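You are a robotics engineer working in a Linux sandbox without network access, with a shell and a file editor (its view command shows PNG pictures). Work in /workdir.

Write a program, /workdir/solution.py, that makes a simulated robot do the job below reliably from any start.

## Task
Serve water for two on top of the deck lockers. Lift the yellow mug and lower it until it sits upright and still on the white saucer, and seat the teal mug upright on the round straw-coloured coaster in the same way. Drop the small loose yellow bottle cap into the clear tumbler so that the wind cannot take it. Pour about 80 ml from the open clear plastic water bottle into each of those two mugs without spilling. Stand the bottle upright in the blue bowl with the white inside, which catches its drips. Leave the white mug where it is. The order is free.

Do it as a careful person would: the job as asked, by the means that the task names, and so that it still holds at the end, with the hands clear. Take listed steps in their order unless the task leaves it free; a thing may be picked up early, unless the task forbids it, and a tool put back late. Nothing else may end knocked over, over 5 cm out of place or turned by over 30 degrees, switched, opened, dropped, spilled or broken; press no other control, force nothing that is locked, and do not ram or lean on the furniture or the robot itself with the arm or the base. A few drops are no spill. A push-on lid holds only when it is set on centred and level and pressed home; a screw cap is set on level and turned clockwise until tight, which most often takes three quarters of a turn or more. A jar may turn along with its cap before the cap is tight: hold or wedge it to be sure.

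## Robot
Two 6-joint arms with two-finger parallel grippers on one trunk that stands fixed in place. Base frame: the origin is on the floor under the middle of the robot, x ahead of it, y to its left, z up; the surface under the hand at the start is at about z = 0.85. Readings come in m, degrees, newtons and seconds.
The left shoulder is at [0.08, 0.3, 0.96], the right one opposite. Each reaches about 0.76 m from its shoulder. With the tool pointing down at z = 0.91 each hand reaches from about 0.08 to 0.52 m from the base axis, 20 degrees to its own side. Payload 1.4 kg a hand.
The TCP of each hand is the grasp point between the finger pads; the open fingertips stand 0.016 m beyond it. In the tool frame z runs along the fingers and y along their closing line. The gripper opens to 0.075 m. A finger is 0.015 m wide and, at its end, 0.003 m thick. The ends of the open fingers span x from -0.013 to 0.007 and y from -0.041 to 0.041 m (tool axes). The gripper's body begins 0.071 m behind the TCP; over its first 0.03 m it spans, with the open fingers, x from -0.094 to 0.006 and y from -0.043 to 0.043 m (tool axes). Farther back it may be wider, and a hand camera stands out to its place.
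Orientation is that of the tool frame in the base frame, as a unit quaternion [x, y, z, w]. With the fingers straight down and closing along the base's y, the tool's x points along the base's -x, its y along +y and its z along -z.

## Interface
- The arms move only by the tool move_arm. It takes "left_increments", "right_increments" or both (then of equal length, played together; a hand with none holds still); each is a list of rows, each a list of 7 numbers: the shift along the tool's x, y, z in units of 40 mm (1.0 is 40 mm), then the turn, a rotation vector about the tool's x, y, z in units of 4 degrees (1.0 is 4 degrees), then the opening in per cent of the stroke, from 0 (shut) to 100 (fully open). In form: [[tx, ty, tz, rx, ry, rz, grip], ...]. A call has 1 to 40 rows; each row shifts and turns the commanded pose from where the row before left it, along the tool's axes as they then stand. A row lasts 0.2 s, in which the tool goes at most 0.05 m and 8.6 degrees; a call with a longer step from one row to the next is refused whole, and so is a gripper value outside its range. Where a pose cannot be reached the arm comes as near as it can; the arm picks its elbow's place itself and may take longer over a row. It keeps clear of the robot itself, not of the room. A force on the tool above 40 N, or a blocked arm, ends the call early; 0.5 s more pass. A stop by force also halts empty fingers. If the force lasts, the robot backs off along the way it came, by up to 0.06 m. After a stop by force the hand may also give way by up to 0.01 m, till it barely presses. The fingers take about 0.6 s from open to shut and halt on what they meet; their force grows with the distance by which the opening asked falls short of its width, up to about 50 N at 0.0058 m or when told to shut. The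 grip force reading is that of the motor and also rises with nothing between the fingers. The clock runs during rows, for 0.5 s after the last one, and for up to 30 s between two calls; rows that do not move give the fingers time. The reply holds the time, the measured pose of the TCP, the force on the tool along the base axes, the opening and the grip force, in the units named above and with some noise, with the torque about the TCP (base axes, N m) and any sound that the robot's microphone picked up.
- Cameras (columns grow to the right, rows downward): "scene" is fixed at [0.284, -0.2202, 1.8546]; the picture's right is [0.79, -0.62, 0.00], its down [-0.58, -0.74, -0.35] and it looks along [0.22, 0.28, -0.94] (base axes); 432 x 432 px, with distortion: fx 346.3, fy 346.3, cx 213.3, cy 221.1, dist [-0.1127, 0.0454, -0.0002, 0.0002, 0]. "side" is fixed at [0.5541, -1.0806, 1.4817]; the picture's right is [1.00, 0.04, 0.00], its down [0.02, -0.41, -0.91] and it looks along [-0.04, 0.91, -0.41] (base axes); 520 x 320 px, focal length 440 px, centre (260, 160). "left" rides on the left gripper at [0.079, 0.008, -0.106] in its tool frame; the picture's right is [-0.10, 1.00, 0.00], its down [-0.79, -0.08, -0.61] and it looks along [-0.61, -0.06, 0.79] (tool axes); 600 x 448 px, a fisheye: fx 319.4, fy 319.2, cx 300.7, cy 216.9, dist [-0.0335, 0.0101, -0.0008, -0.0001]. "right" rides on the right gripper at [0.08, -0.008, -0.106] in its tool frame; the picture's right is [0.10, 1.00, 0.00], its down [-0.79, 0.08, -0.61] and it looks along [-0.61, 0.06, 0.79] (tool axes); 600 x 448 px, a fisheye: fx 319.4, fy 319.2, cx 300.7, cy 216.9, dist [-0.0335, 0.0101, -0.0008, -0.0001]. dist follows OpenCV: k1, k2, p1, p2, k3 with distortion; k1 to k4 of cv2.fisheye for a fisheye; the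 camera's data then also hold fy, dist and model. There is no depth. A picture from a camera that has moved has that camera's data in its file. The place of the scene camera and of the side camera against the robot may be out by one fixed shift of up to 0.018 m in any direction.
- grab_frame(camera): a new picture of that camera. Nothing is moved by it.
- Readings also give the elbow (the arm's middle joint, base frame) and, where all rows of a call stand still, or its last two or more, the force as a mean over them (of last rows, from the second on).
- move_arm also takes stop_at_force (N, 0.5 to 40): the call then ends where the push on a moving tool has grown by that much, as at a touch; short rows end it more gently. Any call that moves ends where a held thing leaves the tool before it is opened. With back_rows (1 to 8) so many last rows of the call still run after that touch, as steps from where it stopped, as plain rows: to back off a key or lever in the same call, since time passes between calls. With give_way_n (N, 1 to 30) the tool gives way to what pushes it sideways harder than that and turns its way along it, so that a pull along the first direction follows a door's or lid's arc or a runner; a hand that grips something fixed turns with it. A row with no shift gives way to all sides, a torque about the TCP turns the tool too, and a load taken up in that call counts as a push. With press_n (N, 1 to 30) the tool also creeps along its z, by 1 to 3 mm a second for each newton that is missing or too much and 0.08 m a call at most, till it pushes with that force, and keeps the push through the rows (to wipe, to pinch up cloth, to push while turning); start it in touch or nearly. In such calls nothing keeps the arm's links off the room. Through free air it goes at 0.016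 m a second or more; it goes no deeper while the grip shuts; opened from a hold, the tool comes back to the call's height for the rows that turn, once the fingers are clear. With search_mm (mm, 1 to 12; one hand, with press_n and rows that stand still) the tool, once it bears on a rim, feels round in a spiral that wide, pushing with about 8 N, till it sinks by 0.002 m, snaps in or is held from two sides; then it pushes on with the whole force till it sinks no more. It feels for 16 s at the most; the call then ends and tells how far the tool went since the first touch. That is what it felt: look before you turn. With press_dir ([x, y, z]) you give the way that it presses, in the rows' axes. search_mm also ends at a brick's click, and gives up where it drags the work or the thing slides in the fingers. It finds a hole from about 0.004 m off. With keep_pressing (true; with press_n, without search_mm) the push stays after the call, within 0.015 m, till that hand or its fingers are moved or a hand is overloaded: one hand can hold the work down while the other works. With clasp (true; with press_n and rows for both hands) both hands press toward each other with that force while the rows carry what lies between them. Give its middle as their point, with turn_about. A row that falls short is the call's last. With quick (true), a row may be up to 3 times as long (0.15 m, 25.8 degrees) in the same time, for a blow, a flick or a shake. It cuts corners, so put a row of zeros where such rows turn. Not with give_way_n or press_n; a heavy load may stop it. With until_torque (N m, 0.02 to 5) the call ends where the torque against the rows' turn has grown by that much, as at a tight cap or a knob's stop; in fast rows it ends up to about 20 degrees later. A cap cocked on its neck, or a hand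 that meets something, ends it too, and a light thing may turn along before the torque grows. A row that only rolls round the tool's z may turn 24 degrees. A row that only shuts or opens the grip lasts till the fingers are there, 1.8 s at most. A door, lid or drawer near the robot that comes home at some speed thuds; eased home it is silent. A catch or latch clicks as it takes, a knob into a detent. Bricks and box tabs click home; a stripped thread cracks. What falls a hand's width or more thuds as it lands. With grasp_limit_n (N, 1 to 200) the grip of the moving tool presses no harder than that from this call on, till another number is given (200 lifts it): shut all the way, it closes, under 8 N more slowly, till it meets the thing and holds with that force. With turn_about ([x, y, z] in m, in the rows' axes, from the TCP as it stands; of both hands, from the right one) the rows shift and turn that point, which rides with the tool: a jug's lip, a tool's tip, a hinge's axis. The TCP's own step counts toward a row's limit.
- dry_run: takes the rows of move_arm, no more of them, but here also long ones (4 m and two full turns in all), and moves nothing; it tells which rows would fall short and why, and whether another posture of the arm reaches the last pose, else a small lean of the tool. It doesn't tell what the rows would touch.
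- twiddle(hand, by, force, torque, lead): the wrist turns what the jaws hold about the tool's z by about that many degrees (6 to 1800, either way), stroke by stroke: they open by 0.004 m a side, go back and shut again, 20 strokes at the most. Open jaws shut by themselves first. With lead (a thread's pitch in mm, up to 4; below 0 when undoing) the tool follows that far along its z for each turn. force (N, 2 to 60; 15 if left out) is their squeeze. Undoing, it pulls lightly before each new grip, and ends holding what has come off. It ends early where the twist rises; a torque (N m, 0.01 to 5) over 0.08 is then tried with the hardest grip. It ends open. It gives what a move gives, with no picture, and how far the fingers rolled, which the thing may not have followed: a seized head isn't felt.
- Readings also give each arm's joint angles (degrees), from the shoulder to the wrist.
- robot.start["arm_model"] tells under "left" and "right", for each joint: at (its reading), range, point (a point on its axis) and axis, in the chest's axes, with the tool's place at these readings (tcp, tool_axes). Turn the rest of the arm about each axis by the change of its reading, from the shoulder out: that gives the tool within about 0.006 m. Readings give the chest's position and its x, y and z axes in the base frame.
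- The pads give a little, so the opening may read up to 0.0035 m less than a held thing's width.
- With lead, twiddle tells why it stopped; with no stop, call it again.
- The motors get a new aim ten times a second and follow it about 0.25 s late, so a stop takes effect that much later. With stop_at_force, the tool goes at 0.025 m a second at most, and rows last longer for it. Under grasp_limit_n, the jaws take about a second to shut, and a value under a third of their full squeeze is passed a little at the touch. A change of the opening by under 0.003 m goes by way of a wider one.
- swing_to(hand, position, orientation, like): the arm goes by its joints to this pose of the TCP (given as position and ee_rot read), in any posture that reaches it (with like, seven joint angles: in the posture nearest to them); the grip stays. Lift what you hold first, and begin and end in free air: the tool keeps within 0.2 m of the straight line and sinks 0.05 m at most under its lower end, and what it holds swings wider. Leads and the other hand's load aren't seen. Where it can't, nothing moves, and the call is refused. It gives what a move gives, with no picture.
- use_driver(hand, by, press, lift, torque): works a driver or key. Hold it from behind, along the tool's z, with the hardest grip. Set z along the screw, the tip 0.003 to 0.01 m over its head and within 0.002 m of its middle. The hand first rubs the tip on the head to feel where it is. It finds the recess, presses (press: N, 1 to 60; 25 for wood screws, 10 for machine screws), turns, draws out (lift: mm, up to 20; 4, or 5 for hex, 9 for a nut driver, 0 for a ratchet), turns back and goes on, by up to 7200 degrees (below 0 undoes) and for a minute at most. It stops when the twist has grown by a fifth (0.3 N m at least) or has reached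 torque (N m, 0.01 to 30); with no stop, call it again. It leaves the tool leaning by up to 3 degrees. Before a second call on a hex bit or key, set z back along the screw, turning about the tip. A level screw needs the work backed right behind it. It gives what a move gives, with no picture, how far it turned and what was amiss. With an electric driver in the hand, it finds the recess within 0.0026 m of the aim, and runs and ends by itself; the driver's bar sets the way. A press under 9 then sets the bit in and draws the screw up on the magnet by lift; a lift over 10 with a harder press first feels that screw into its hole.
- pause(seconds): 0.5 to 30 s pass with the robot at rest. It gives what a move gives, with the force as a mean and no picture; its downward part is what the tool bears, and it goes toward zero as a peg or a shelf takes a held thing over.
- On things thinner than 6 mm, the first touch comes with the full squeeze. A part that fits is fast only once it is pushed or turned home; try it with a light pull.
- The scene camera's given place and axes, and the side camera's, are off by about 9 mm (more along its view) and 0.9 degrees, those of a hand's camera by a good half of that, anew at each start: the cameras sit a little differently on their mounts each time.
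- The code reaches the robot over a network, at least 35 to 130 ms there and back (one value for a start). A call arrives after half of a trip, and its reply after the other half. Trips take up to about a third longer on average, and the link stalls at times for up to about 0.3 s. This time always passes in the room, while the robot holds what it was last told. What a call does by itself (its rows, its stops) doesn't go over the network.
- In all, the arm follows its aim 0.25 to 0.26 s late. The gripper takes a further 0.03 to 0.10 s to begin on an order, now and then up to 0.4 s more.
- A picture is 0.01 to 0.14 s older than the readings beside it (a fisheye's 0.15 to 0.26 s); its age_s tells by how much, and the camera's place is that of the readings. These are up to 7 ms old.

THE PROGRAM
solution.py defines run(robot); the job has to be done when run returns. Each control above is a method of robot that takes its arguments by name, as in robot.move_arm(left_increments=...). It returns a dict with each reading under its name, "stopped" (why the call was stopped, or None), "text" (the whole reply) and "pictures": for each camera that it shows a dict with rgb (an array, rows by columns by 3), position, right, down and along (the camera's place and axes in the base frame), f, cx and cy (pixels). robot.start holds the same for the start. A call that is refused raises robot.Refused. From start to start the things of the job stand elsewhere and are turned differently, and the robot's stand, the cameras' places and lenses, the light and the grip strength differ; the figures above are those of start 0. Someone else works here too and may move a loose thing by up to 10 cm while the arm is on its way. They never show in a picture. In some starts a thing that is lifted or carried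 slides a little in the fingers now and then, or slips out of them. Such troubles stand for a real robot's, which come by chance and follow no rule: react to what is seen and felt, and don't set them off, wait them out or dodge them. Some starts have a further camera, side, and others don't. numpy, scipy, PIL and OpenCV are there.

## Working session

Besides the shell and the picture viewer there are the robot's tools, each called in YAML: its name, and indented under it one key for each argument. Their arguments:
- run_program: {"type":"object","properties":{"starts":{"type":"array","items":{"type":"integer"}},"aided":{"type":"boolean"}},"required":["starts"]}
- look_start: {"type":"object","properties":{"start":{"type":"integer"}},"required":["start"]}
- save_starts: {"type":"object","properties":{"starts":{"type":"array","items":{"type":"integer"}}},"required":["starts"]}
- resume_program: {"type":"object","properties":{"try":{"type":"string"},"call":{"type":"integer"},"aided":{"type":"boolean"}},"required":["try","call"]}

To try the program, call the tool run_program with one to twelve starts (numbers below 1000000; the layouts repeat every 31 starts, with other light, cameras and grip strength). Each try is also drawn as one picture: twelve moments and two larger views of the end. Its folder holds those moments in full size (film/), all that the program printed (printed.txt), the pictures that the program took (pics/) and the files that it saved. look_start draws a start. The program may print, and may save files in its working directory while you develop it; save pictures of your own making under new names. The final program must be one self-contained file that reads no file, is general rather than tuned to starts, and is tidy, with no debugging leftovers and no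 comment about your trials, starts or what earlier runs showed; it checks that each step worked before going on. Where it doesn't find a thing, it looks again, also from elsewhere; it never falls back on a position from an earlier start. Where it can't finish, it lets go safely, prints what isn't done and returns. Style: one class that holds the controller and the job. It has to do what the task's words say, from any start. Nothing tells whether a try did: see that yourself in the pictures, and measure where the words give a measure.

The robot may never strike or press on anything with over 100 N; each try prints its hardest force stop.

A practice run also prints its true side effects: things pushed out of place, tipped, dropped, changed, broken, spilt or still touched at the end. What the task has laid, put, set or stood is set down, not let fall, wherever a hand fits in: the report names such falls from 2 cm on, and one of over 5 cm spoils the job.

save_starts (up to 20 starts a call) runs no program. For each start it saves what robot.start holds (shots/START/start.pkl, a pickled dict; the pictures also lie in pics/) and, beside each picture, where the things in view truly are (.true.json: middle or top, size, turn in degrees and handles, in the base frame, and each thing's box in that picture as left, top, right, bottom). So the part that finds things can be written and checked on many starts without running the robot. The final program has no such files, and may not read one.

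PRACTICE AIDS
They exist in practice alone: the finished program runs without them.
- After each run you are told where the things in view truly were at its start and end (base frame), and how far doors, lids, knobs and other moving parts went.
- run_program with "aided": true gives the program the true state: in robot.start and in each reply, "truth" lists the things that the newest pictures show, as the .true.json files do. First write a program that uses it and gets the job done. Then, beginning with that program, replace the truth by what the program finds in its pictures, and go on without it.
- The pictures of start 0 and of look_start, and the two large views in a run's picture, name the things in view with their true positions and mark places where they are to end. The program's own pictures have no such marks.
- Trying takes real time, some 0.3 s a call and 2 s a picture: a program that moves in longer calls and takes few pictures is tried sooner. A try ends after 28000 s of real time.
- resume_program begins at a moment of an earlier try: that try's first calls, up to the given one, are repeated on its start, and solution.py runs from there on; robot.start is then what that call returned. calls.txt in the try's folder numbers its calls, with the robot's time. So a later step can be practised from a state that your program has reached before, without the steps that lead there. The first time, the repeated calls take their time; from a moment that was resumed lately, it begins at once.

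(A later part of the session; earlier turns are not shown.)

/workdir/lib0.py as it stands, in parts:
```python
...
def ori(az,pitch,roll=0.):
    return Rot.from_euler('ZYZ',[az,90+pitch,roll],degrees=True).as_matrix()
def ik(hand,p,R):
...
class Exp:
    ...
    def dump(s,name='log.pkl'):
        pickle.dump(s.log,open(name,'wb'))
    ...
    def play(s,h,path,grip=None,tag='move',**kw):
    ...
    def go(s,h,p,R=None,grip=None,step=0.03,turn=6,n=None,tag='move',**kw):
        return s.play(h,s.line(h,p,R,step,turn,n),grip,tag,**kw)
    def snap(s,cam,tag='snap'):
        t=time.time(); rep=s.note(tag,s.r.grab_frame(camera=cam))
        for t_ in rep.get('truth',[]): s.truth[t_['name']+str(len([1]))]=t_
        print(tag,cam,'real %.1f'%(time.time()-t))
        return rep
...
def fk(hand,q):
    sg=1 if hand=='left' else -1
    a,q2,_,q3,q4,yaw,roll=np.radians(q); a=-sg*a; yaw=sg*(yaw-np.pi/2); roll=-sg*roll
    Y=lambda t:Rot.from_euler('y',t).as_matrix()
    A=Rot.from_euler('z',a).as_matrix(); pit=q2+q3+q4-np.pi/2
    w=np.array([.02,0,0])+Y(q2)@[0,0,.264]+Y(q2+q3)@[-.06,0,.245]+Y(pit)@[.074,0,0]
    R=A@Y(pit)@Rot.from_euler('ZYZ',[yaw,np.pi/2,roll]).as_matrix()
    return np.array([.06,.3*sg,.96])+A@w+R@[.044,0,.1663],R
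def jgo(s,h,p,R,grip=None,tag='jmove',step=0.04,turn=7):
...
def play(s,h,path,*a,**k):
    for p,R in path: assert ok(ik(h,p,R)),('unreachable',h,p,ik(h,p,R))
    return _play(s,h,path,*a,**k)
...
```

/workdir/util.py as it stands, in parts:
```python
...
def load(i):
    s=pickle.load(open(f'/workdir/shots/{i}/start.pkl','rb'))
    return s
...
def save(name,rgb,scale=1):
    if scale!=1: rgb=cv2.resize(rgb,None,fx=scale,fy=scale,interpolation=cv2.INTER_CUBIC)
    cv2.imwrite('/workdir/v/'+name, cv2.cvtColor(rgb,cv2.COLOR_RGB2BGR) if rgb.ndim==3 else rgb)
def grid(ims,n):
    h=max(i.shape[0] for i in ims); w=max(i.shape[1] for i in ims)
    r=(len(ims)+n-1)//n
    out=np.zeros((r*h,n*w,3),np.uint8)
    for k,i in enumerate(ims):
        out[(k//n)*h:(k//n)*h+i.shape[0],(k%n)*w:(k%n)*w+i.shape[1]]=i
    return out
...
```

View /workdir/v/a.png

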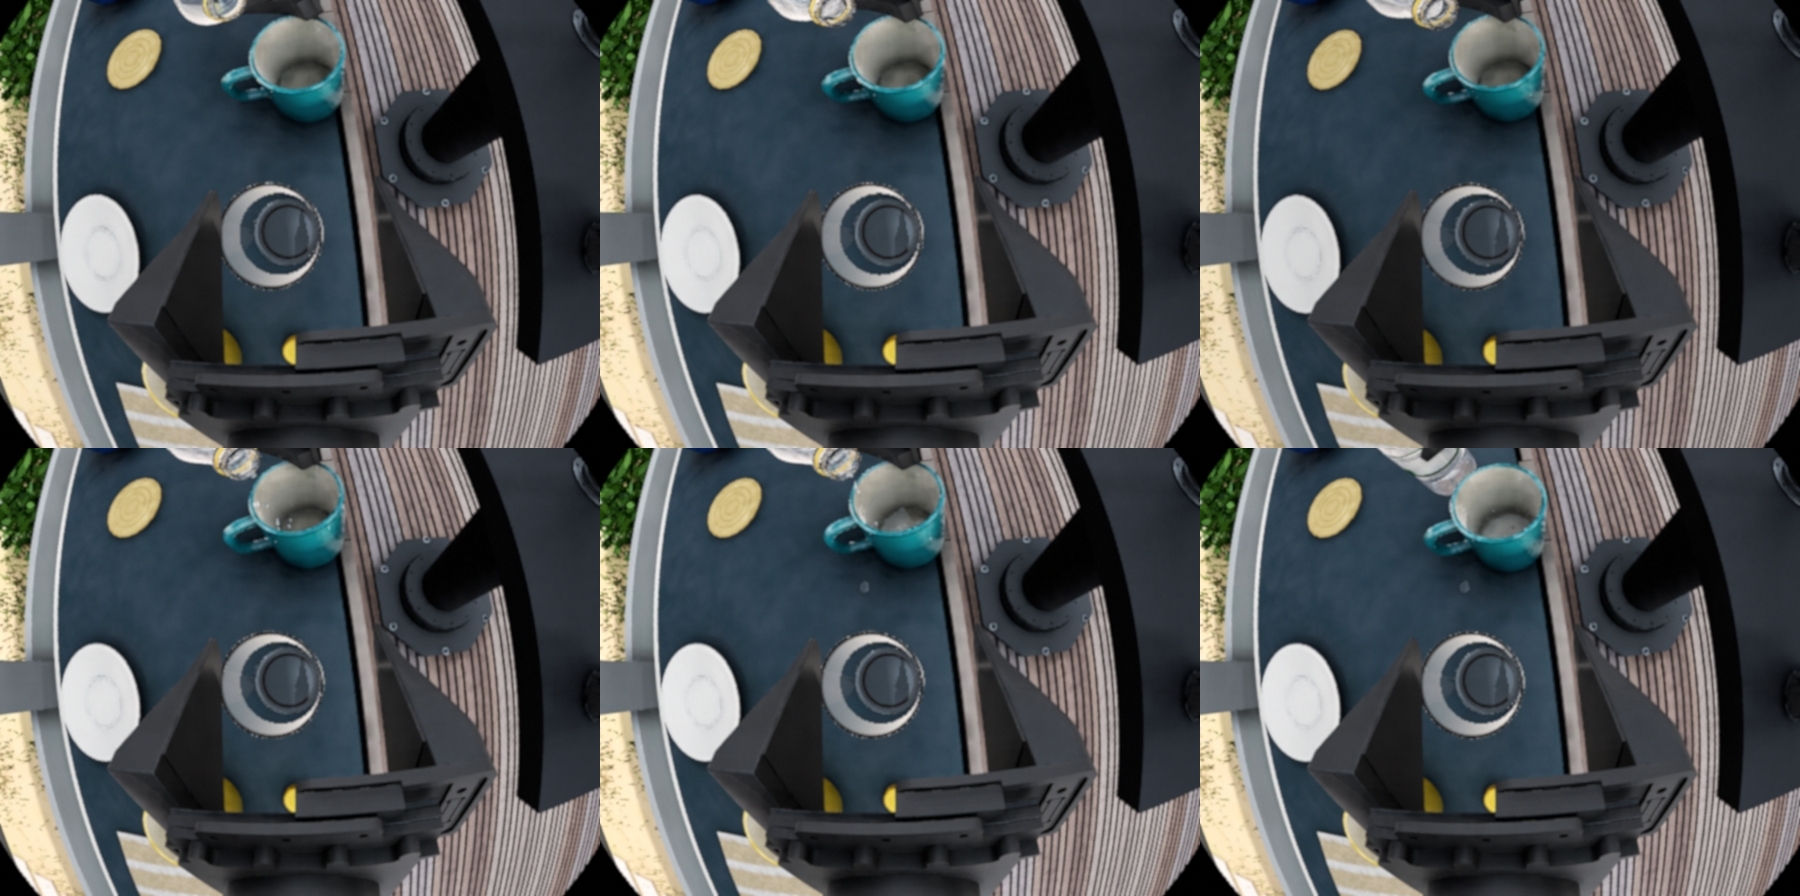

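View /workdir/v/b.png

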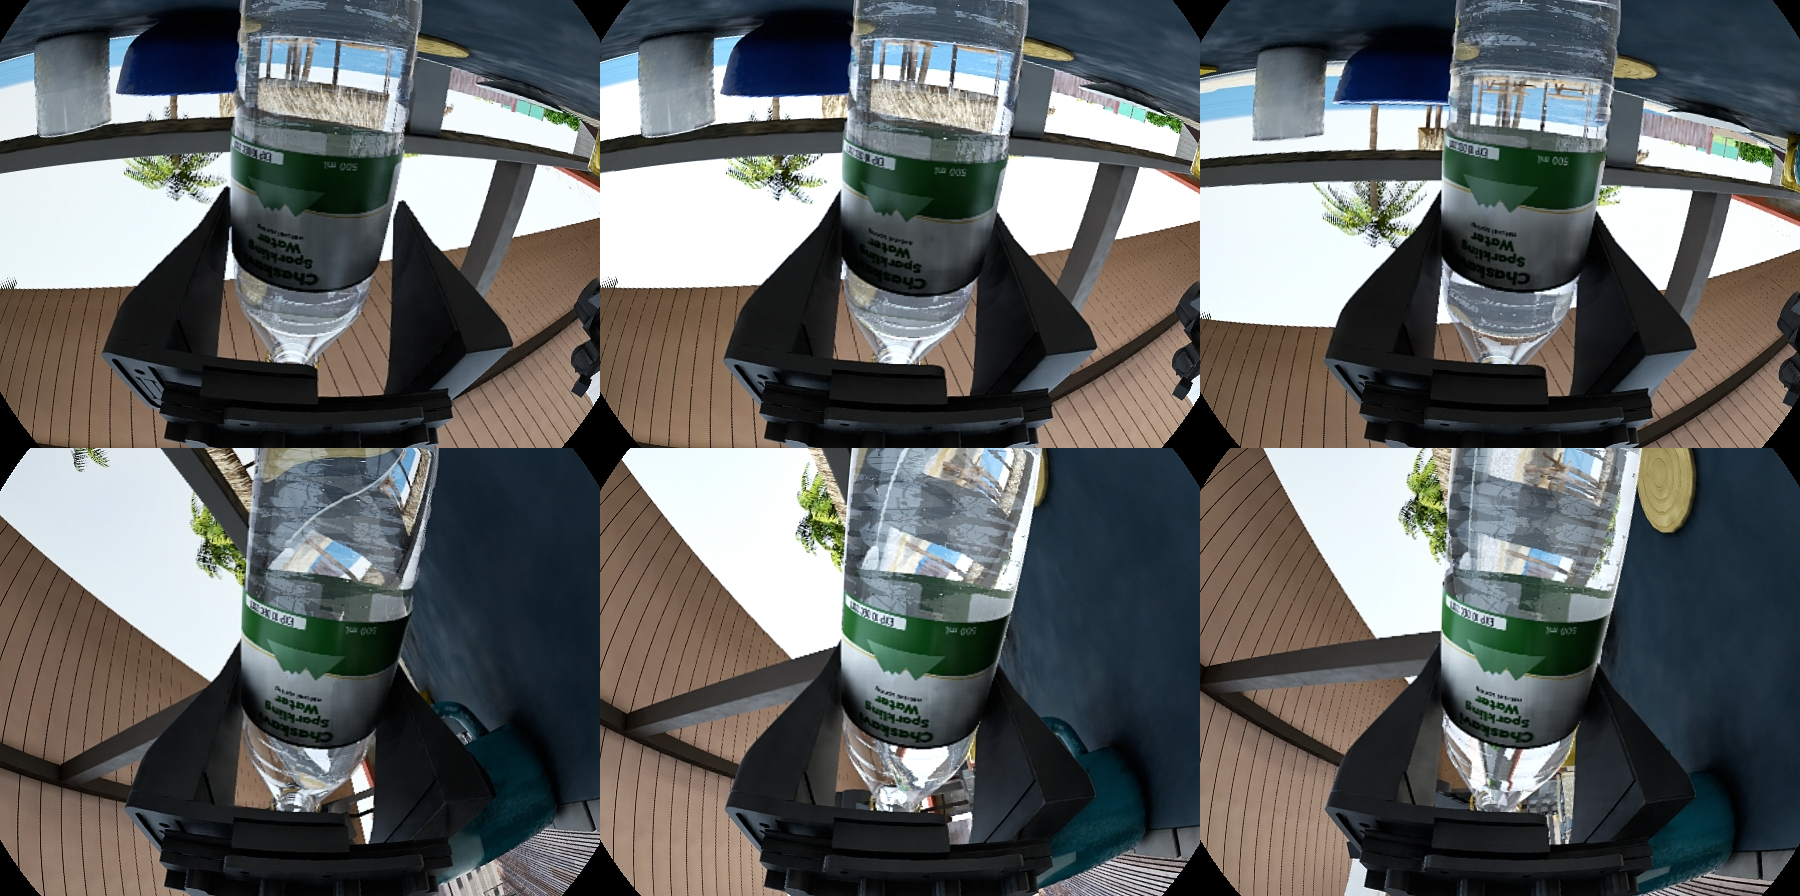

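```bash
cd /workdir; python3 -c "
import pickle
from util import *
L=pickle.load(open('runs/005_start0/log.pkl','rb'))
def sel(c,tags): return [r['pictures'][c]['rgb'] for t,cm,r in L[1:] if c in r.get('pictures',{}) and t in tags]
a=[cv2.resize(i[100:260,160:340],None,fx=3,fy=3,interpolation=cv2.INTER_CUBIC) for i in sel('side',['t72','t82','end'])]
a+=[cv2.resize(i[0:120,215:350],None,fx=4,fy=4,interpolation=cv2.INTER_CUBIC) for i in sel('left',['t78','t80','t82','end'])[:]]
a+=[cv2.resize(i[0:448,50:554],None,fx=480/448,fy=480/448,interpolation=cv2.INTER_CUBIC) for i in sel('right',['end'])[:]]
save('a.png',grid(a,3))
"; tail -30 runs/005_start0/calls.txt | head -12
```

```text
90 93.6 s grab_frame
91 93.7 s grab_frame
92 96.2 s pause
93 96.3 s grab_frame
94 97.7 s move_arm
95 97.7 s grab_frame
96 97.7 s grab_frame
97 100.3 s pause
98 100.3 s grab_frame
99 101.7 s move_arm
100 101.7 s grab_frame
101 101.8 s grab_frame
```

View /workdir/v/a.png

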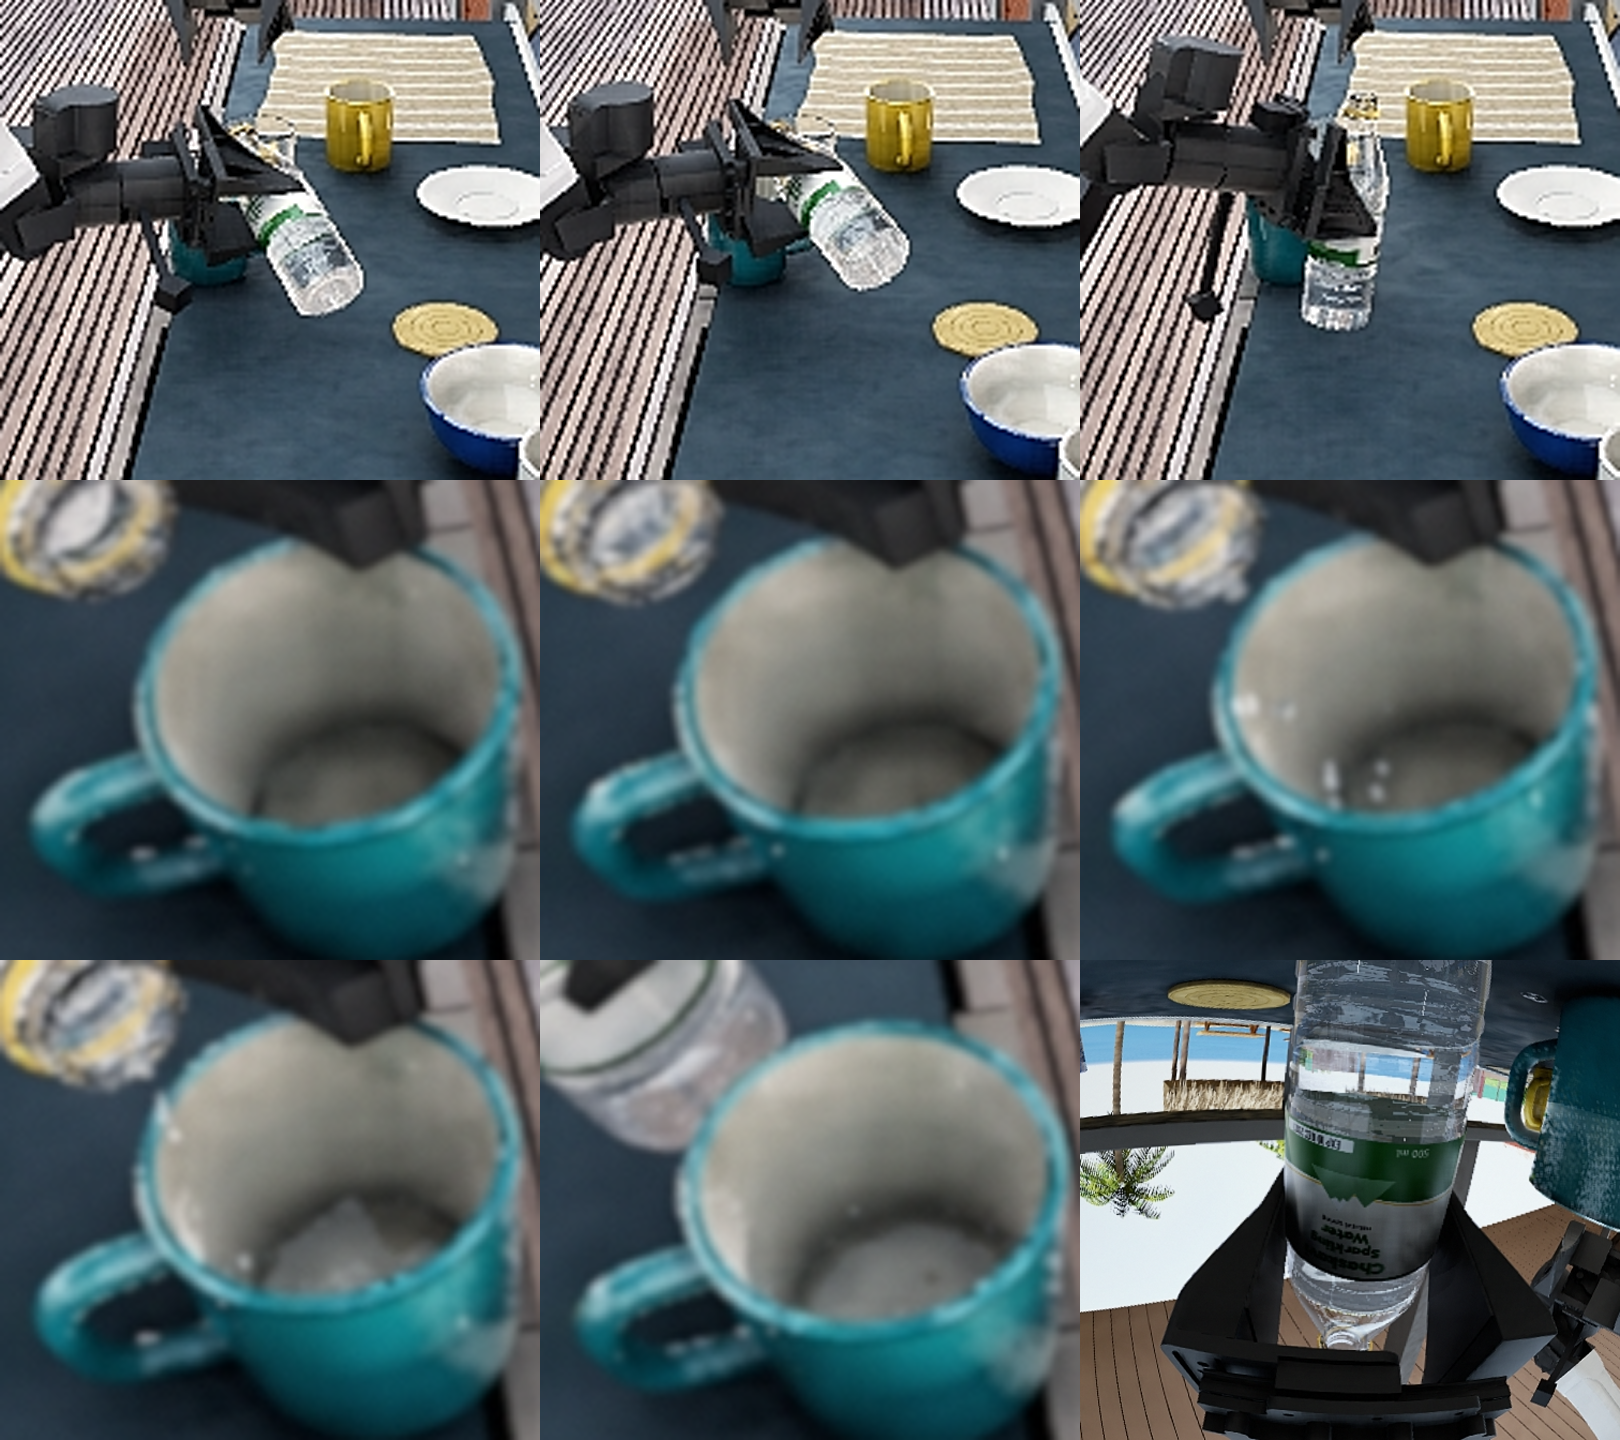

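```bash
cd /workdir; cat > t2.py <<'EOF'
from lib0 import *
import sys
def jac(h,q):
    p,R=fk(h,q);J=np.zeros((6,7))
    for i in (0,1,3,4,5,6):
        d=np.array(q,float);d[i]+=.01;p1,R1=fk(h,d)
        J[:3,i]=(p1-p)/np.radians(.01);J[3:,i]=Rot.from_matrix(R1@R.T).as_rotvec()/np.radians(.01)
    return J
if __name__=='__main__':
  np.set_printoptions(precision=2)
  for f in ('runs/005_start0/log.pkl','runs/004_start0/log.pkl'):
    L=pickle.load(open(f,'rb'))
    for t,cm,r in L[1:]:
        if 'right_position' not in r: continue
        h='right';q=np.array(r[h+'_joint angles']);qc=ik(h,*cm[h]);tau=jac(h,q).T@np.r_[r[h+'_wrist_force'],r[h+'_ft_torque']]
        I=[0,1,3,4,5,6]
        print(t,(q-qc)[I],tau[I],(jac(h,q).T@np.r_[0,0,-1,0,0,0])[I])
EOF
python3 t2.py | head -32
```

```text
jmove [ 0.01  0.09  0.03 -0.13  0.07 -0.07] [ 0.04 -1.1  -1.09 -0.57 -0.02 -0.  ] [ 0.    0.38  0.43  0.23 -0.   -0.  ]
move [ 0.11  0.19  0.64  0.27 -0.1  -0.2 ] [-0.23  0.87  1.83  0.82  0.05 -0.07] [0.   0.39 0.39 0.22 0.   0.  ]
move [ 0.11 -0.07  0.73 -0.76 -0.1  -0.2 ] [ 0.2  -0.69  1.18  0.22 -0.07  0.03] [0.   0.45 0.4  0.23 0.   0.  ]
move [-0.09  0.13  0.63 -0.76  0.1  -0.3 ] [-0.03 -0.01  0.56  0.14  0.03 -0.08] [ 0.    0.45  0.4   0.23 -0.    0.  ]
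move [-0.09  2.33  2.07  4.4   0.   -0.3 ] [ 0.29  3.23  3.23  1.58 -0.09  0.03] [ 0.    0.44  0.42  0.21 -0.    0.  ]
move [-0.32  0.83  2.17  4.78 -0.04 -0.01] [-0.62  1.58  2.33  1.13  0.23 -0.08] [ 0.    0.48  0.42  0.21 -0.    0.  ]
move [-0.35 -0.22  0.88  1.51 -0.86  2.74] [-0.38  0.18  0.59  0.16 -0.05  0.47] [ 0.    0.48  0.36  0.21 -0.01  0.04]
move [-0.02  0.    0.74  0.72 -0.82  2.87] [ 0.43 -0.81  0.05 -0.18 -0.1   0.41] [ 0.    0.48  0.36  0.21 -0.01  0.04]
move [-0.06 -0.1   0.56  1.02 -1.1   3.5 ] [ 0.03 -0.29  0.02 -0.01 -0.04  0.45] [ 0.    0.49  0.36  0.21 -0.01  0.04]
move [ 0.05 -0.1   0.52  0.78 -1.13  3.12] [ 0.38 -0.91 -0.26 -0.23 -0.06  0.42] [ 0.    0.49  0.36  0.21 -0.01  0.04]
move [ 0.16 -0.21  0.49  0.95 -1.25  3.35] [-0.06 -1.27 -0.6  -0.4   0.03  0.39] [ 0.    0.49  0.36  0.21 -0.01  0.04]
move [ 0.16 -0.22  0.47  0.82 -1.37  3.37] [ 0.79 -1.05 -0.28 -0.28 -0.18  0.41] [ 0.    0.49  0.36  0.21 -0.01  0.04]
move [ 0.15 -0.23  0.45  0.49 -1.38  3.3 ] [ 1.02 -0.24 -0.03  0.04 -0.35  0.55] [ 0.    0.49  0.36  0.21 -0.01  0.04]
move [ 0.23 -0.35  0.43  0.57 -1.28  3.43] [ 0.86 -0.56  0.24 -0.07 -0.14  0.48] [ 0.    0.49  0.36  0.21 -0.01  0.04]
move [ 0.21 -0.18  0.46  0.32 -1.27  3.06] [ 0.16 -0.97 -0.11 -0.24  0.07  0.45] [ 0.    0.49  0.36  0.21 -0.    0.04]
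move [ 0.08  2.03  1.77  2.58  0.96 -1.01] [ 0.37  3.02  2.54  1.24 -0.1  -0.07] [ 0.    0.48  0.42  0.21 -0.    0.  ]
move [ 0.02  0.01 -0.05  0.05  0.06 -0.04] [-0.19 -0.26 -0.2  -0.02  0.08 -0.04] [-0.    0.32  0.2  -0.04 -0.    0.  ]
jmove [ 0.02  0.01 -0.05  0.05  0.06 -0.04] [-0.25  0.05  0.21  0.13  0.1   0.02] [-0.    0.32  0.2  -0.04 -0.    0.  ]
move [ 0.1   0.51 -0.46 -0.25  0.3  -0.1 ] [-0.06 -0.32 -1.49 -1.03  0.06 -0.01] [ 0.    0.2   0.21 -0.04 -0.    0.  ]
jmove [ 0.4   0.54  0.34 -0.28  0.4   0.3 ] [ 0.03  0.42 -0.16 -0.58 -0.02 -0.01] [ 0.    0.23  0.26  0.04 -0.    0.  ]
jmove [ 0.5   0.44  0.34 -0.28  0.4   0.3 ] [ 0.2   0.4   0.45  0.04 -0.1   0.  ] [ 0.    0.23  0.26  0.04 -0.    0.  ]
jmove [ 0.4   0.44  0.34 -0.28  0.4   0.3 ] [-0.15  0.38  0.48  0.03  0.11 -0.02] [ 0.    0.23  0.26  0.04 -0.    0.  ]
jmove [ 0.5   0.44  0.34 -0.28  0.4   0.3 ] [ 0.09  0.58  0.64  0.05 -0.07  0.  ] [ 0.    0.23  0.26  0.04 -0.    0.  ]
jmove [ 0.5   0.44  0.34 -0.28  0.4   0.3 ] [-0.03  0.24  0.17 -0.08  0.03 -0.04] [ 0.    0.23  0.26  0.04 -0.    0.  ]
jmove [ 0.5   0.44  0.24 -0.28  0.4   0.3 ] [ 0.03  0.21  0.27  0.01 -0.    0.01] [ 0.    0.23  0.26  0.04 -0.    0.  ]
jmove [ 0.5   0.44  0.24 -0.28  0.4   0.3 ] [-0.07  0.24  0.09 -0.14  0.07 -0.03] [ 0.    0.23  0.26  0.04 -0.    0.  ]
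jmove [ 0.5   0.44  0.24 -0.28  0.4   0.3 ] [ 0.    0.14  0.49  0.33 -0.01 -0.05] [ 0.    0.23  0.26  0.04 -0.    0.  ]
jmove [ 0.5   0.44  0.24 -0.28  0.4   0.3 ] [ 0.1   0.31  0.33 -0.02 -0.08  0.02] [ 0.    0.23  0.26  0.04 -0.    0.  ]
jmove [ 0.5   0.44  0.24 -0.18  0.4   0.3 ] [ 0.1   0.32  0.2  -0.14 -0.07  0.06] [-0.    0.23  0.26  0.04 -0.    0.  ]
jmove [ 0.5   0.44  0.14 -0.18  0.4   0.3 ] [ 0.08  0.04 -0.03 -0.13 -0.05  0.  ] [ 0.    0.23  0.26  0.04 -0.    0.  ]
jmove [ 0.5   0.44  0.14 -0.18  0.4   0.3 ] [ 0.04 -0.04 -0.14 -0.14 -0.05  0.03] [ 0.    0.23  0.26  0.04 -0.    0.  ]
jmove [-0.1  -0.05 -0.19  0.24 -0.3  -0.3 ] [ 0.    0.42  0.79  0.46 -0.02 -0.06] [ 0.    0.28  0.26  0.04  0.   -0.  ]
```

```bash
cd /workdir; cat >> lib0.py <<'EOF'
KP=np.array([80,80,1,80,10,10,10.])
def jac(h,q,at=(0,0,0)):
    p,R=fk(h,q);p=p+R@at;J=np.zeros((3,7))
    for i in (0,1,3,4,5,6):
        d=np.array(q,float);d[i]+=.01;p1,R1=fk(h,d)
        J[:,i]=(p1+R1@at-p)/np.radians(.01)
    return J
def ff(h,p,R,W,at=(0.025,0,0)):
    q=ik(h,p,R)
    return fk(h,q+np.degrees(jac(h,q,np.array(at))[2]*W/KP))
EOF
cat > e4.py <<'EOF'
def bt(rep):
    return [(t['centre'],t['tilt'],t['yaw'],t['foot_top_z']) for t in rep.get('truth',[]) if 'bottle' in t['name'] or (t['name']=='mug' and abs(t['centre'][1]-.08)<.05)]
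def run(robot):
    e=Exp(robot)
    h='right'
    def dq(): return (np.array(e.last[h+'_joint angles'])-ik(h,*e.cmd[h]))[[0,1,3,4,5,6]].round(2)
    def weigh(tag,n=2,amp=np.array([0,1.,0,1.,2,0,0])):
        q=ik(h,*e.cmd[h])
        for k in range(n):
            for s in (1,-1):
                e.play(h,[fk(h,q+s*amp*a) for a in (.5,1,1,1,.75,.5,.25,0,0,0)],tag=tag+str(s))
                print('   W',tag,s,dq(),e.last[h+'_position'],e.last.get(h+'_mean force'))
    try:
        b=np.array([0.508,-0.164,0.955]); az=np.degrees(np.arctan2(b[1]+.3,b[0]-.06)); d=ori(az,0)[:,2]; ph=4
        e.jgo('left',*fk('left',[-8,23,0,80,85,52,73]))
        e.go(h,b-d*0.05,ori(az,ph)); e.snap(h)
        e.go(h,b+d*0.004,step=0.01); e.snap(h)
        e.go(h,e.cmd[h][0],grip=0,n=6,grasp_limit_n=40); print(bt(e.snap(h)))
        p0,R0=e.cmd[h]; W=4.0
        e.play(h,[ff(h,p0,R0,W*a) for a in (.2,.4,.6,.8,1)]+[ff(h,p0+[0,0,z],R0,W) for z in (.01,.02,.03,.04,.05)]); print(bt(e.snap(h)),e.pose(h)[0]-p0)
        weigh('up0',3)
        weigh('up0j4',2,np.array([0,0,0,0,2,0,0]))
        lipz=0.108
        m=np.array([.423,.082,.938]); az2=33.
        f=ori(az2,0)[:,2]; l=ori(az2,0)[:,1]
        def pose(th):
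            up=np.interp(th,[0,50,75],[.17,.11,.06]); back=np.interp(th,[0,70],[.10,.008])
            T=Rot.from_rotvec(-f*np.radians(th)).as_matrix()
            lip=T@(np.array([0,0,lipz])+0.011*l-0.004*f)
            return ff(h,m+[0,0,up]-l*back-lip, T@ori(az2,ph),W)
        p,R=pose(0); e.go(h,p,R,step=0.015)
        e.play(h,[pose(t) for t in np.arange(4,69,4)])
        for c in ('left','side'): r=e.snap(c,'t68')
        print(bt(r))
        weigh('tilt0',2,np.array([0,.8,0,.8,1.5,0,0]))
        e.play(h,[pose(t) for t in (70,72,74,75)])
        q=ik(h,*e.cmd[h]); a=np.array([0,.8,0,.8,1.5,0,0])
        e.play(h,[fk(h,q+a*k) for k in (.5,1,1,.66,.33,0,0,0)])
        print(bt(e.snap('left','t75')))
        sg=np.sign(q[6]); q4=e.last[h+'_joint angles'][4]
        for k in range(1,16):
            q[6]+=sg*1.0
            e.play(h,[fk(h,q)]*5,tag='pour')
            r=e.snap('left','pour'); print('   P',k,dq(),e.last[h+'_position'],e.last.get(h+'_mean force'),bt(r))
            if q4-e.last[h+'_joint angles'][4]>0.85: break
        e.play(h,[pose(t) for t in (76,72,68)])
        weigh('tilt1',2,np.array([0,.8,0,.8,1.5,0,0]))
        e.play(h,[pose(t) for t in np.arange(63,-1,-7)])
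        e.go(h,*ff(h,p0+[0,0,.05],R0,W),step=0.02)
        weigh('up1',2)
        e.play(h,[ff(h,p0+[0,0,z],R0,3.2) for z in (.04,.03,.02,.01,0)]+[ff(h,p0,R0,3.2*a) for a in (.75,.5,.25,0)])
        e.go(h,p0,R0,grip=100,n=5)
        e.go(h,b-d*0.06,step=.02); print(bt(e.snap(h,'level')))
        e.go(h,b-d*0.12+[0,0,.03],ori(az,25)); e.snap(h,'level'); e.snap('left','end')
    finally:
        e.dump()
EOF
cat lib0.py e4.py > solution.py
```

```text
(no output)
```

resume_program:
  try: "runs/004_start0"
  call: 57
  aided: true

```text
start 0: the program ran to its end; ended at 164 s after 62 calls; force stops 0; side effects: none; picture: runs/006_start0/film.png
truly, at the start (base frame, m): mug middle [0.423, 0.082, 0.894], turned 3.0 degrees; woven coaster middle [0.632, -0.032, 0.852], turned -5.0 degrees; lid middle [0.45, 0.354, 0.856], turned 0.0 degrees; deck tumbler middle [0.444, 0.228, 0.896], turned -92.0 degrees; mug middle [0.555, 0.338, 0.894], turned -84.0 degrees; saucer middle [0.692, 0.228, 0.86], turned -95.0 degrees; picnic water bottle middle [0.508, -0.164, 0.956], turned -52.0 degrees; bowl middle [0.669, -0.211, 0.879], turned -90.0 degrees; mug middle [0.719, -0.336, 0.894], turned 0.0 degrees; deck cloth middle [0.581, -0.621, 0.853]; beaker middle [0.543, -0.245, 0.513], turned -89.0 degrees; towel locker door middle [0.369, 0.255, 0.47], turned to 0.0 degrees (shut 0.0, open 95.0); game locker door middle [0.369, -0.195, 0.47], turned to 0.0 degrees (shut 0.0, open 95.0); picnic mat middle [0.579, 0.629, 0.852]; steel boule middle [0.546, -0.141, 0.496], turned -90.0 degrees
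truly, at the end (base frame, m): mug middle [0.423, 0.082, 0.894], turned 3.0 degrees; woven coaster middle [0.632, -0.032, 0.852], turned -5.0 degrees; lid middle [0.45, 0.354, 0.856], turned 0.0 degrees; deck tumbler middle [0.444, 0.228, 0.896], turned -92.0 degrees; mug middle [0.555, 0.338, 0.894], turned -84.0 degrees; saucer middle [0.692, 0.228, 0.86], turned -95.0 degrees; picnic water bottle middle [0.506, -0.162, 0.956], turned -53.0 degrees; bowl middle [0.669, -0.211, 0.879], turned -90.0 degrees; mug middle [0.719, -0.336, 0.894], turned 0.0 degrees
truly, parts that move: towel locker door turns from 0 (shut) to 95 (open) degrees: 0 at the start, 0 to 0 on the way, 0 at the end; game locker door turns from 0 (shut) to 95 (open) degrees: 0 at the start, 0 to 0 on the way, 0 at the end
 3.58 -0.07  1.56] [0.4884, -0.0113, 0.9861] [0.47, 0.62, -3.17]
tilt11 right t 139.1 real 5.7 err [ -5.1757  -2.4795 -47.2851] [-4.3  6.8  0.2] F [-0.9, 0.2, -4.7] T [0.15, 0.09, -0.03] w 0.0595 38.0 None []
   W tilt1 1 [ 0.09  1.8   1.81  4.58 -0.07  1.56] [0.4865, -0.0129, 0.9748] [-0.03, 0.33, -5.6]
tilt1-1 right t 141.6 real 5.6 err [ -3.0757  -1.1795 -37.6851] [-3.1  5.6  0.3] F [0.3, 0.7, -4.6] T [0.16, 0.02, -0.02] w 0.0595 37.6 None []
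   W tilt1 -1 [ 0.09  1.5   1.21  3.78 -0.07  1.56] [0.4886, -0.0116, 0.9844] [0.73, 1.5, -4.1]
move right t 144.2 real 6.8 err [ -8.31    -3.0615 -51.791 ] [-5.1  6.7  0.1] F [-0.1, 2.7, -6.5] T [0.01, -0.14, -0.1] w 0.0595 37.0 None []
move right t 146.4 real 5.2 err [ -4.8515  -1.1728 -43.335 ] [-2.5  7.   0.1] F [3.2, 0.8, -8.3] T [0.0, -0.13, -0.01] w 0.0595 37.3 None []
up11 right t 148.9 real 6.0 err [ -8.4515  -2.7728 -50.135 ] [-2.7  8.2 -0. ] F [-0.3, 0.7, -5.5] T [-0.01, 0.05, -0.02] w 0.0594 37.3 None []
   W up1 1 [ 0.01  1.94  2.04  4.64 -0.   -0.2 ] [0.51, -0.1636, 0.9972] [0.15, 0.89, -5.32]
up1-1 right t 151.5 real 6.5 err [ -5.7515  -1.5728 -36.035 ] [-2.1  6.1 -0.1] F [-0.6, 0.0, -3.4] T [-0.03, -0.07, -0.04] w 0.0594 37.8 None []
   W up1 -1 [ 0.01  1.14  1.34  4.04 -0.   -0.2 ] [0.5127, -0.1624, 1.0113] [-0.47, -0.12, -2.87]
up11 right t 154.1 real 8.3 err [ -9.4515  -2.4728 -52.435 ] [-2.7  8.7  0. ] F [0.1, -0.4, -5.2] T [-0.03, 0.05, -0.02] w 0.0594 37.4 None []
   W up1 1 [ 0.01  1.84  2.24  5.04 -0.   -0.1 ] [0.509, -0.1633, 0.9949] [-1.37, -0.21, -5.22]
up1-1 right t 156.6 real 5.8 err [ -5.9515  -1.3728 -35.835 ] [-2.1  6.1  0.1] F [-0.3, -0.4, -3.4] T [0.01, -0.1, -0.03] w 0.0594 37.5 None []
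   W up1 -1 [ 0.01  1.04  1.34  4.14 -0.   -0.2 ] [0.5125, -0.1622, 1.0115] [-0.25, -0.1, -2.48]
move right t 159.1 real 6.0 err [-1.2275  1.0381 -1.2   ] [-0.3  0.2  0. ] F [-0.5, 0.0, -0.6] T [0.07, -0.05, 0.07] w 0.0594 37.0 None []
move right t 160.8 real 3.1 err [-1.2275  0.2381 -1.5   ] [-0.3  0.2  0. ] F [-0.6, 0.8, 1.6] T [-0.02, 0.03, 0.0] w 0.0752 0.1 None []
move right t 162.2 real 3.1 err [ 0.4128  0.1289 -4.9   ] [-0.4  0.8  0.1] F [3.6, 0.9, -1.5] T [-0.02, 0.06, -0.03] w 0.0752 0.1 None []
level right real 1.9
[([0.423, 0.082, 0.894], 0, 3.0, [0.85, 0.938]), ([0.506, -0.162, 0.956], 0, -53.0, [0.85, 1.063])]
move right t 163.6 real 2.5 err [-2.3743 -0.1422 -8.1   ] [-0.4  0.6  0.2] F [-3.1, -3.0, -3.9] T [0.02, -0.14, 0.11] w 0.0752 0.1 None []
level right real 2.3
end left real 2.4
```

```bash
cd /workdir; grep "^   [WP]\|^\[" runs/006_start0/printed.txt | cut -c1-220 | sed 's/\[(\[0.423, 0.082, 0.894\], 0, 3.0, \[0.85, 0.938\]),//'; python3 -c "
import pickle
from util import *
L=pickle.load(open('runs/006_start0/log.pkl','rb'))
def sel(c,tags): return [r['pictures'][c]['rgb'] for t,cm,r in L[1:] if c in r.get('pictures',{}) and t in tags]
a=[cv2.resize(i[0:130,200:360],None,fx=2.5,fy=2.5,interpolation=cv2.INTER_CUBIC) for i in sel('left',['t75','pour','end'])[-12:]]
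save('a.png',grid(a,4))
save('b.png',grid(sel('right',['snap'])[:1]+sel('right',['level']),3))
"
```

```text
 ([0.508, -0.164, 0.957], 0, -53.0, [0.85, 1.063])]
 ([0.507, -0.164, 0.993], 2, -53.0, [0.886, 1.101])] [-0.0024 -0.0012  0.038 ]
   W up0 1 [-0.09  2.34  2.34  5.64 -0.   -0.1 ] [0.5081, -0.1651, 0.9873] [-0.27, -0.18, -6.43]
   W up0 -1 [-0.09  1.34  1.44  4.44 -0.   -0.2 ] [0.5122, -0.1633, 1.0071] [0.81, -0.38, -2.32]
   W up0 1 [-0.09  2.24  2.24  5.54 -0.   -0.2 ] [0.5084, -0.1646, 0.9895] [0.19, -0.14, -6.84]
   W up0 -1 [ 0.01  1.34  1.34  4.84 -0.   -0.2 ] [0.5121, -0.1631, 1.0062] [-0.22, -0.55, -1.82]
   W up0 1 [-0.09  2.04  2.14  5.74 -0.   -0.1 ] [0.5087, -0.1643, 0.9911] [-1.26, -0.39, -5.04]
   W up0 -1 [-0.09  1.34  1.44  4.54 -0.1  -0.2 ] [0.5119, -0.1632, 1.0065] [0.14, 0.11, -2.42]
   W up0j4 1 [-0.09  1.44  1.54  5.54 -0.   -0.2 ] [0.5106, -0.1638, 1.0011] [-0.79, -0.25, -2.4]
   W up0j4 -1 [ 0.01  1.44  1.64  4.04 -0.   -0.2 ] [0.5118, -0.163, 1.0063] [0.2, -0.31, -2.7]
   W up0j4 1 [ 0.01  1.54  1.64  5.44 -0.   -0.2 ] [0.5104, -0.1636, 0.9999] [-0.18, -0.66, -2.33]
   W up0j4 -1 [-0.09  1.54  1.64  4.44 -0.   -0.1 ] [0.5118, -0.1638, 1.0041] [-0.06, 0.11, -3.89]
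 ([0.487, -0.016, 0.983], 68, -14.0, [0.904, 1.061])]
   W tilt0 1 [-0.11  2.3   1.91  5.18 -0.27  1.76] [0.487, -0.0146, 0.9678] [-0.71, -1.2, -6.37]
   W tilt0 -1 [-0.11  1.7   1.41  4.78 -0.27  1.76] [0.4884, -0.0129, 0.9773] [0.56, 0.48, -4.64]
   W tilt0 1 [-0.11  1.9   1.91  5.18 -0.27  1.66] [0.487, -0.0142, 0.9712] [-1.54, -1.64, -3.92]
   W tilt0 -1 [-0.11  1.9   1.41  4.18 -0.27  1.66] [0.4888, -0.0128, 0.9785] [1.95, 1.16, -3.9]
 ([0.485, -0.018, 0.969], 75, -1.0, [0.902, 1.036])]
   P 1 [-0.1   2.18  1.85  4.88 -0.11  2.11] [0.4875, -0.0141, 0.9693] [0.02, -0.04, -4.94]  ([0.486, -0.017, 0.972], 76, -1.0, [0.906, 1.038])]
   P 2 [-0.    2.18  1.85  4.88 -0.11  2.11] [0.4872, -0.0145, 0.9706] [-0.28, -0.17, -5.77]  ([0.486, -0.018, 0.973], 77, 1.0, [0.908, 1.037])]
   P 3 [-0.    2.18  1.85  4.88 -0.11  2.21] [0.4878, -0.0146, 0.9713] [-0.18, -0.41, -5.41]  ([0.486, -0.018, 0.974], 78, 3.0, [0.911, 1.036])]
   P 4 [-0.1   2.18  1.75  4.88 -0.21  2.11] [0.4877, -0.0147, 0.9723] [-1.18, -1.18, -3.88]  ([0.486, -0.018, 0.975], 79, 5.0, [0.914, 1.036])]
   P 5 [-0.    2.18  1.75  4.88 -0.11  2.11] [0.4878, -0.0145, 0.9732] [0.08, -0.07, -5.17]  ([0.486, -0.018, 0.976], 80, 7.0, [0.916, 1.035])]
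   P 6 [-0.    2.18  1.75  4.78 -0.11  1.91] [0.488, -0.0146, 0.9746] [0.31, 0.14, -5.15]  ([0.486, -0.018, 0.977], 81, 10.0, [0.92, 1.035])]
   P 7 [-0.    2.18  1.75  4.28 -0.11  2.01] [0.488, -0.0146, 0.9773] [-0.05, -0.3, -5.64]  ([0.486, -0.018, 0.98], 82, 11.0, [0.924, 1.036])]
   W tilt1 1 [ 0.09  2.4   1.81  4.68 -0.07  1.56] [0.4866, -0.0134, 0.9697] [-0.19, -0.16, -6.83]
   W tilt1 -1 [ 0.09  1.4   1.21  3.58 -0.07  1.56] [0.4884, -0.0113, 0.9861] [0.47, 0.62, -3.17]
   W tilt1 1 [ 0.09  1.8   1.81  4.58 -0.07  1.56] [0.4865, -0.0129, 0.9748] [-0.03, 0.33, -5.6]
   W tilt1 -1 [ 0.09  1.5   1.21  3.78 -0.07  1.56] [0.4886, -0.0116, 0.9844] [0.73, 1.5, -4.1]
   W up1 1 [ 0.01  1.94  2.04  4.64 -0.   -0.2 ] [0.51, -0.1636, 0.9972] [0.15, 0.89, -5.32]
   W up1 -1 [ 0.01  1.14  1.34  4.04 -0.   -0.2 ] [0.5127, -0.1624, 1.0113] [-0.47, -0.12, -2.87]
   W up1 1 [ 0.01  1.84  2.24  5.04 -0.   -0.1 ] [0.509, -0.1633, 0.9949] [-1.37, -0.21, -5.22]
   W up1 -1 [ 0.01  1.04  1.34  4.14 -0.   -0.2 ] [0.5125, -0.1622, 1.0115] [-0.25, -0.1, -2.48]
 ([0.506, -0.162, 0.956], 0, -53.0, [0.85, 1.063])]
```

View /workdir/v/a.png

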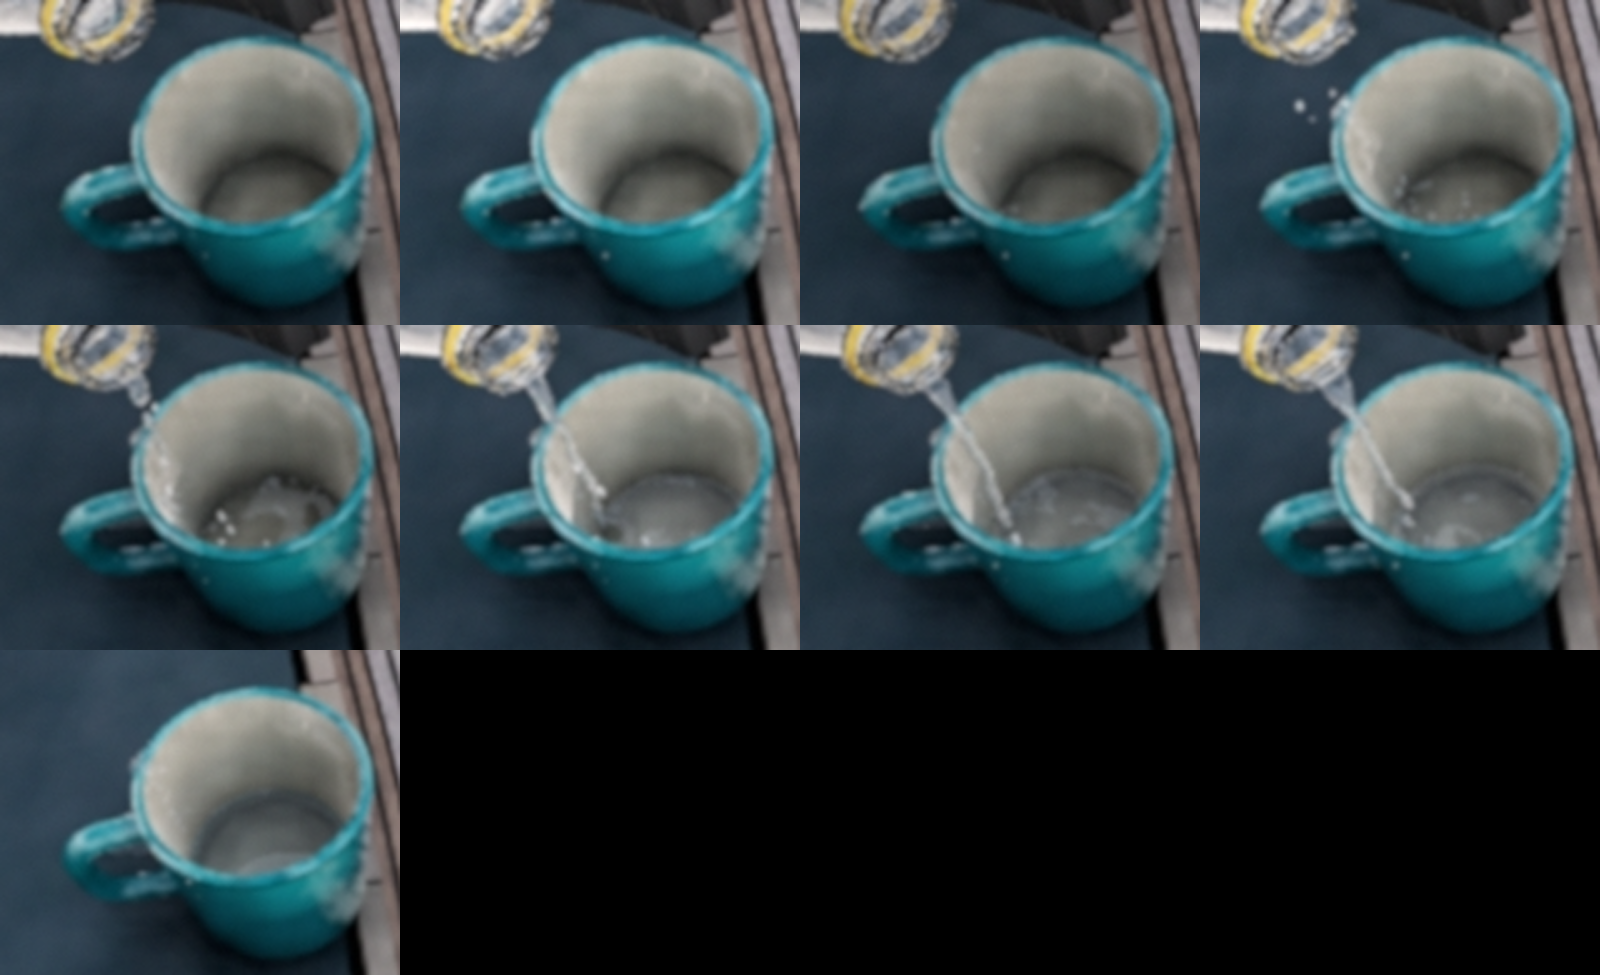

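View /workdir/v/b.png

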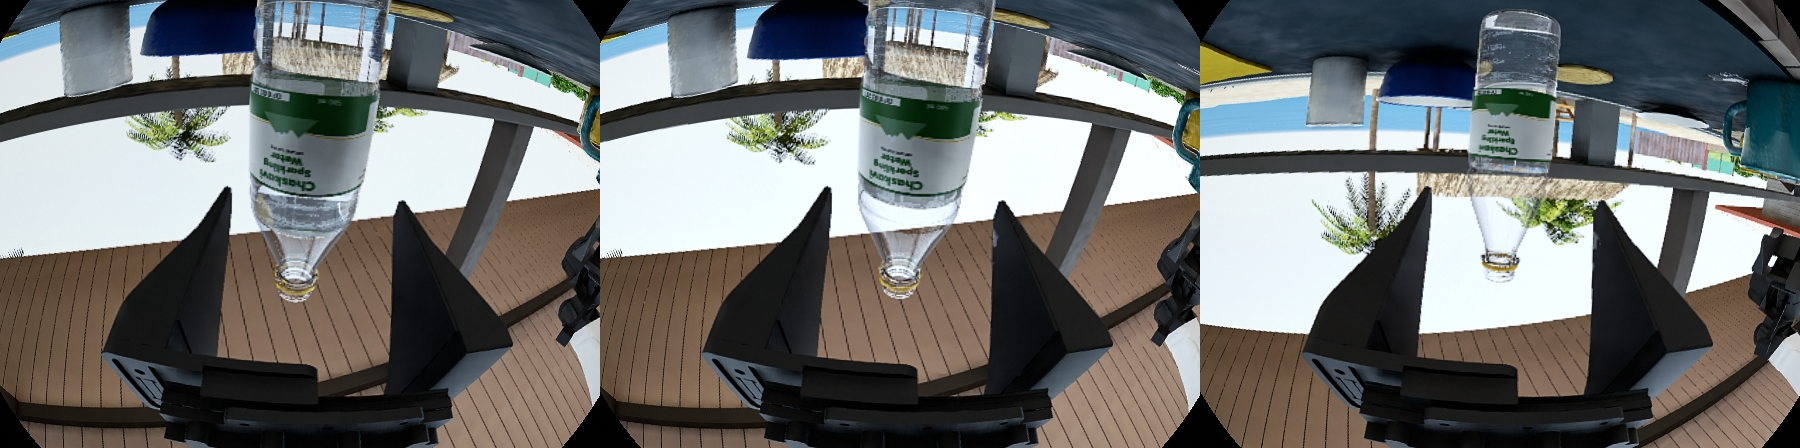

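```bash
cd /workdir; python3 -c "
import pickle
from util import *
L=pickle.load(open('runs/006_start0/log.pkl','rb'))
def sel(c,tags): return [r['pictures'][c]['rgb'] for t,cm,r in L[1:] if c in r.get('pictures',{}) and t in tags]
I=[i[10:100,245:355].astype(np.float32) for i in sel('left',['t68','t75','pour','end'])]
ref=I[1];out=[]
for k in (0,2,6,7,8,9):
    a=I[k]; g=np.median(a/np.maximum(ref,1),axis=(0,1)); print(g)
    d=(a/g-ref)*5+128
    ch=np.log(a[...,2]+1)-np.log(a[...,0]+1)
    out+=[np.clip((a-60)*2.2,0,255),np.clip(d,0,255),np.repeat(np.clip(ch*600+128,0,255)[...,None],3,2)]
save('a.png',grid([cv2.resize(o.astype(np.uint8),None,fx=2.6,fy=2.6,interpolation=cv2.INTER_CUBIC) for o in out],6))
"
```

```text
[1.025     1.025974  1.0263158]
[1.1181818 1.1153846 1.115942 ]
[1.0681819 1.0655738 1.0666667]
[1.        0.9935065 0.9937303]
[1.0610687 1.0547945 1.0564516]
[1.0576923 1.0657895 1.0735294]
```

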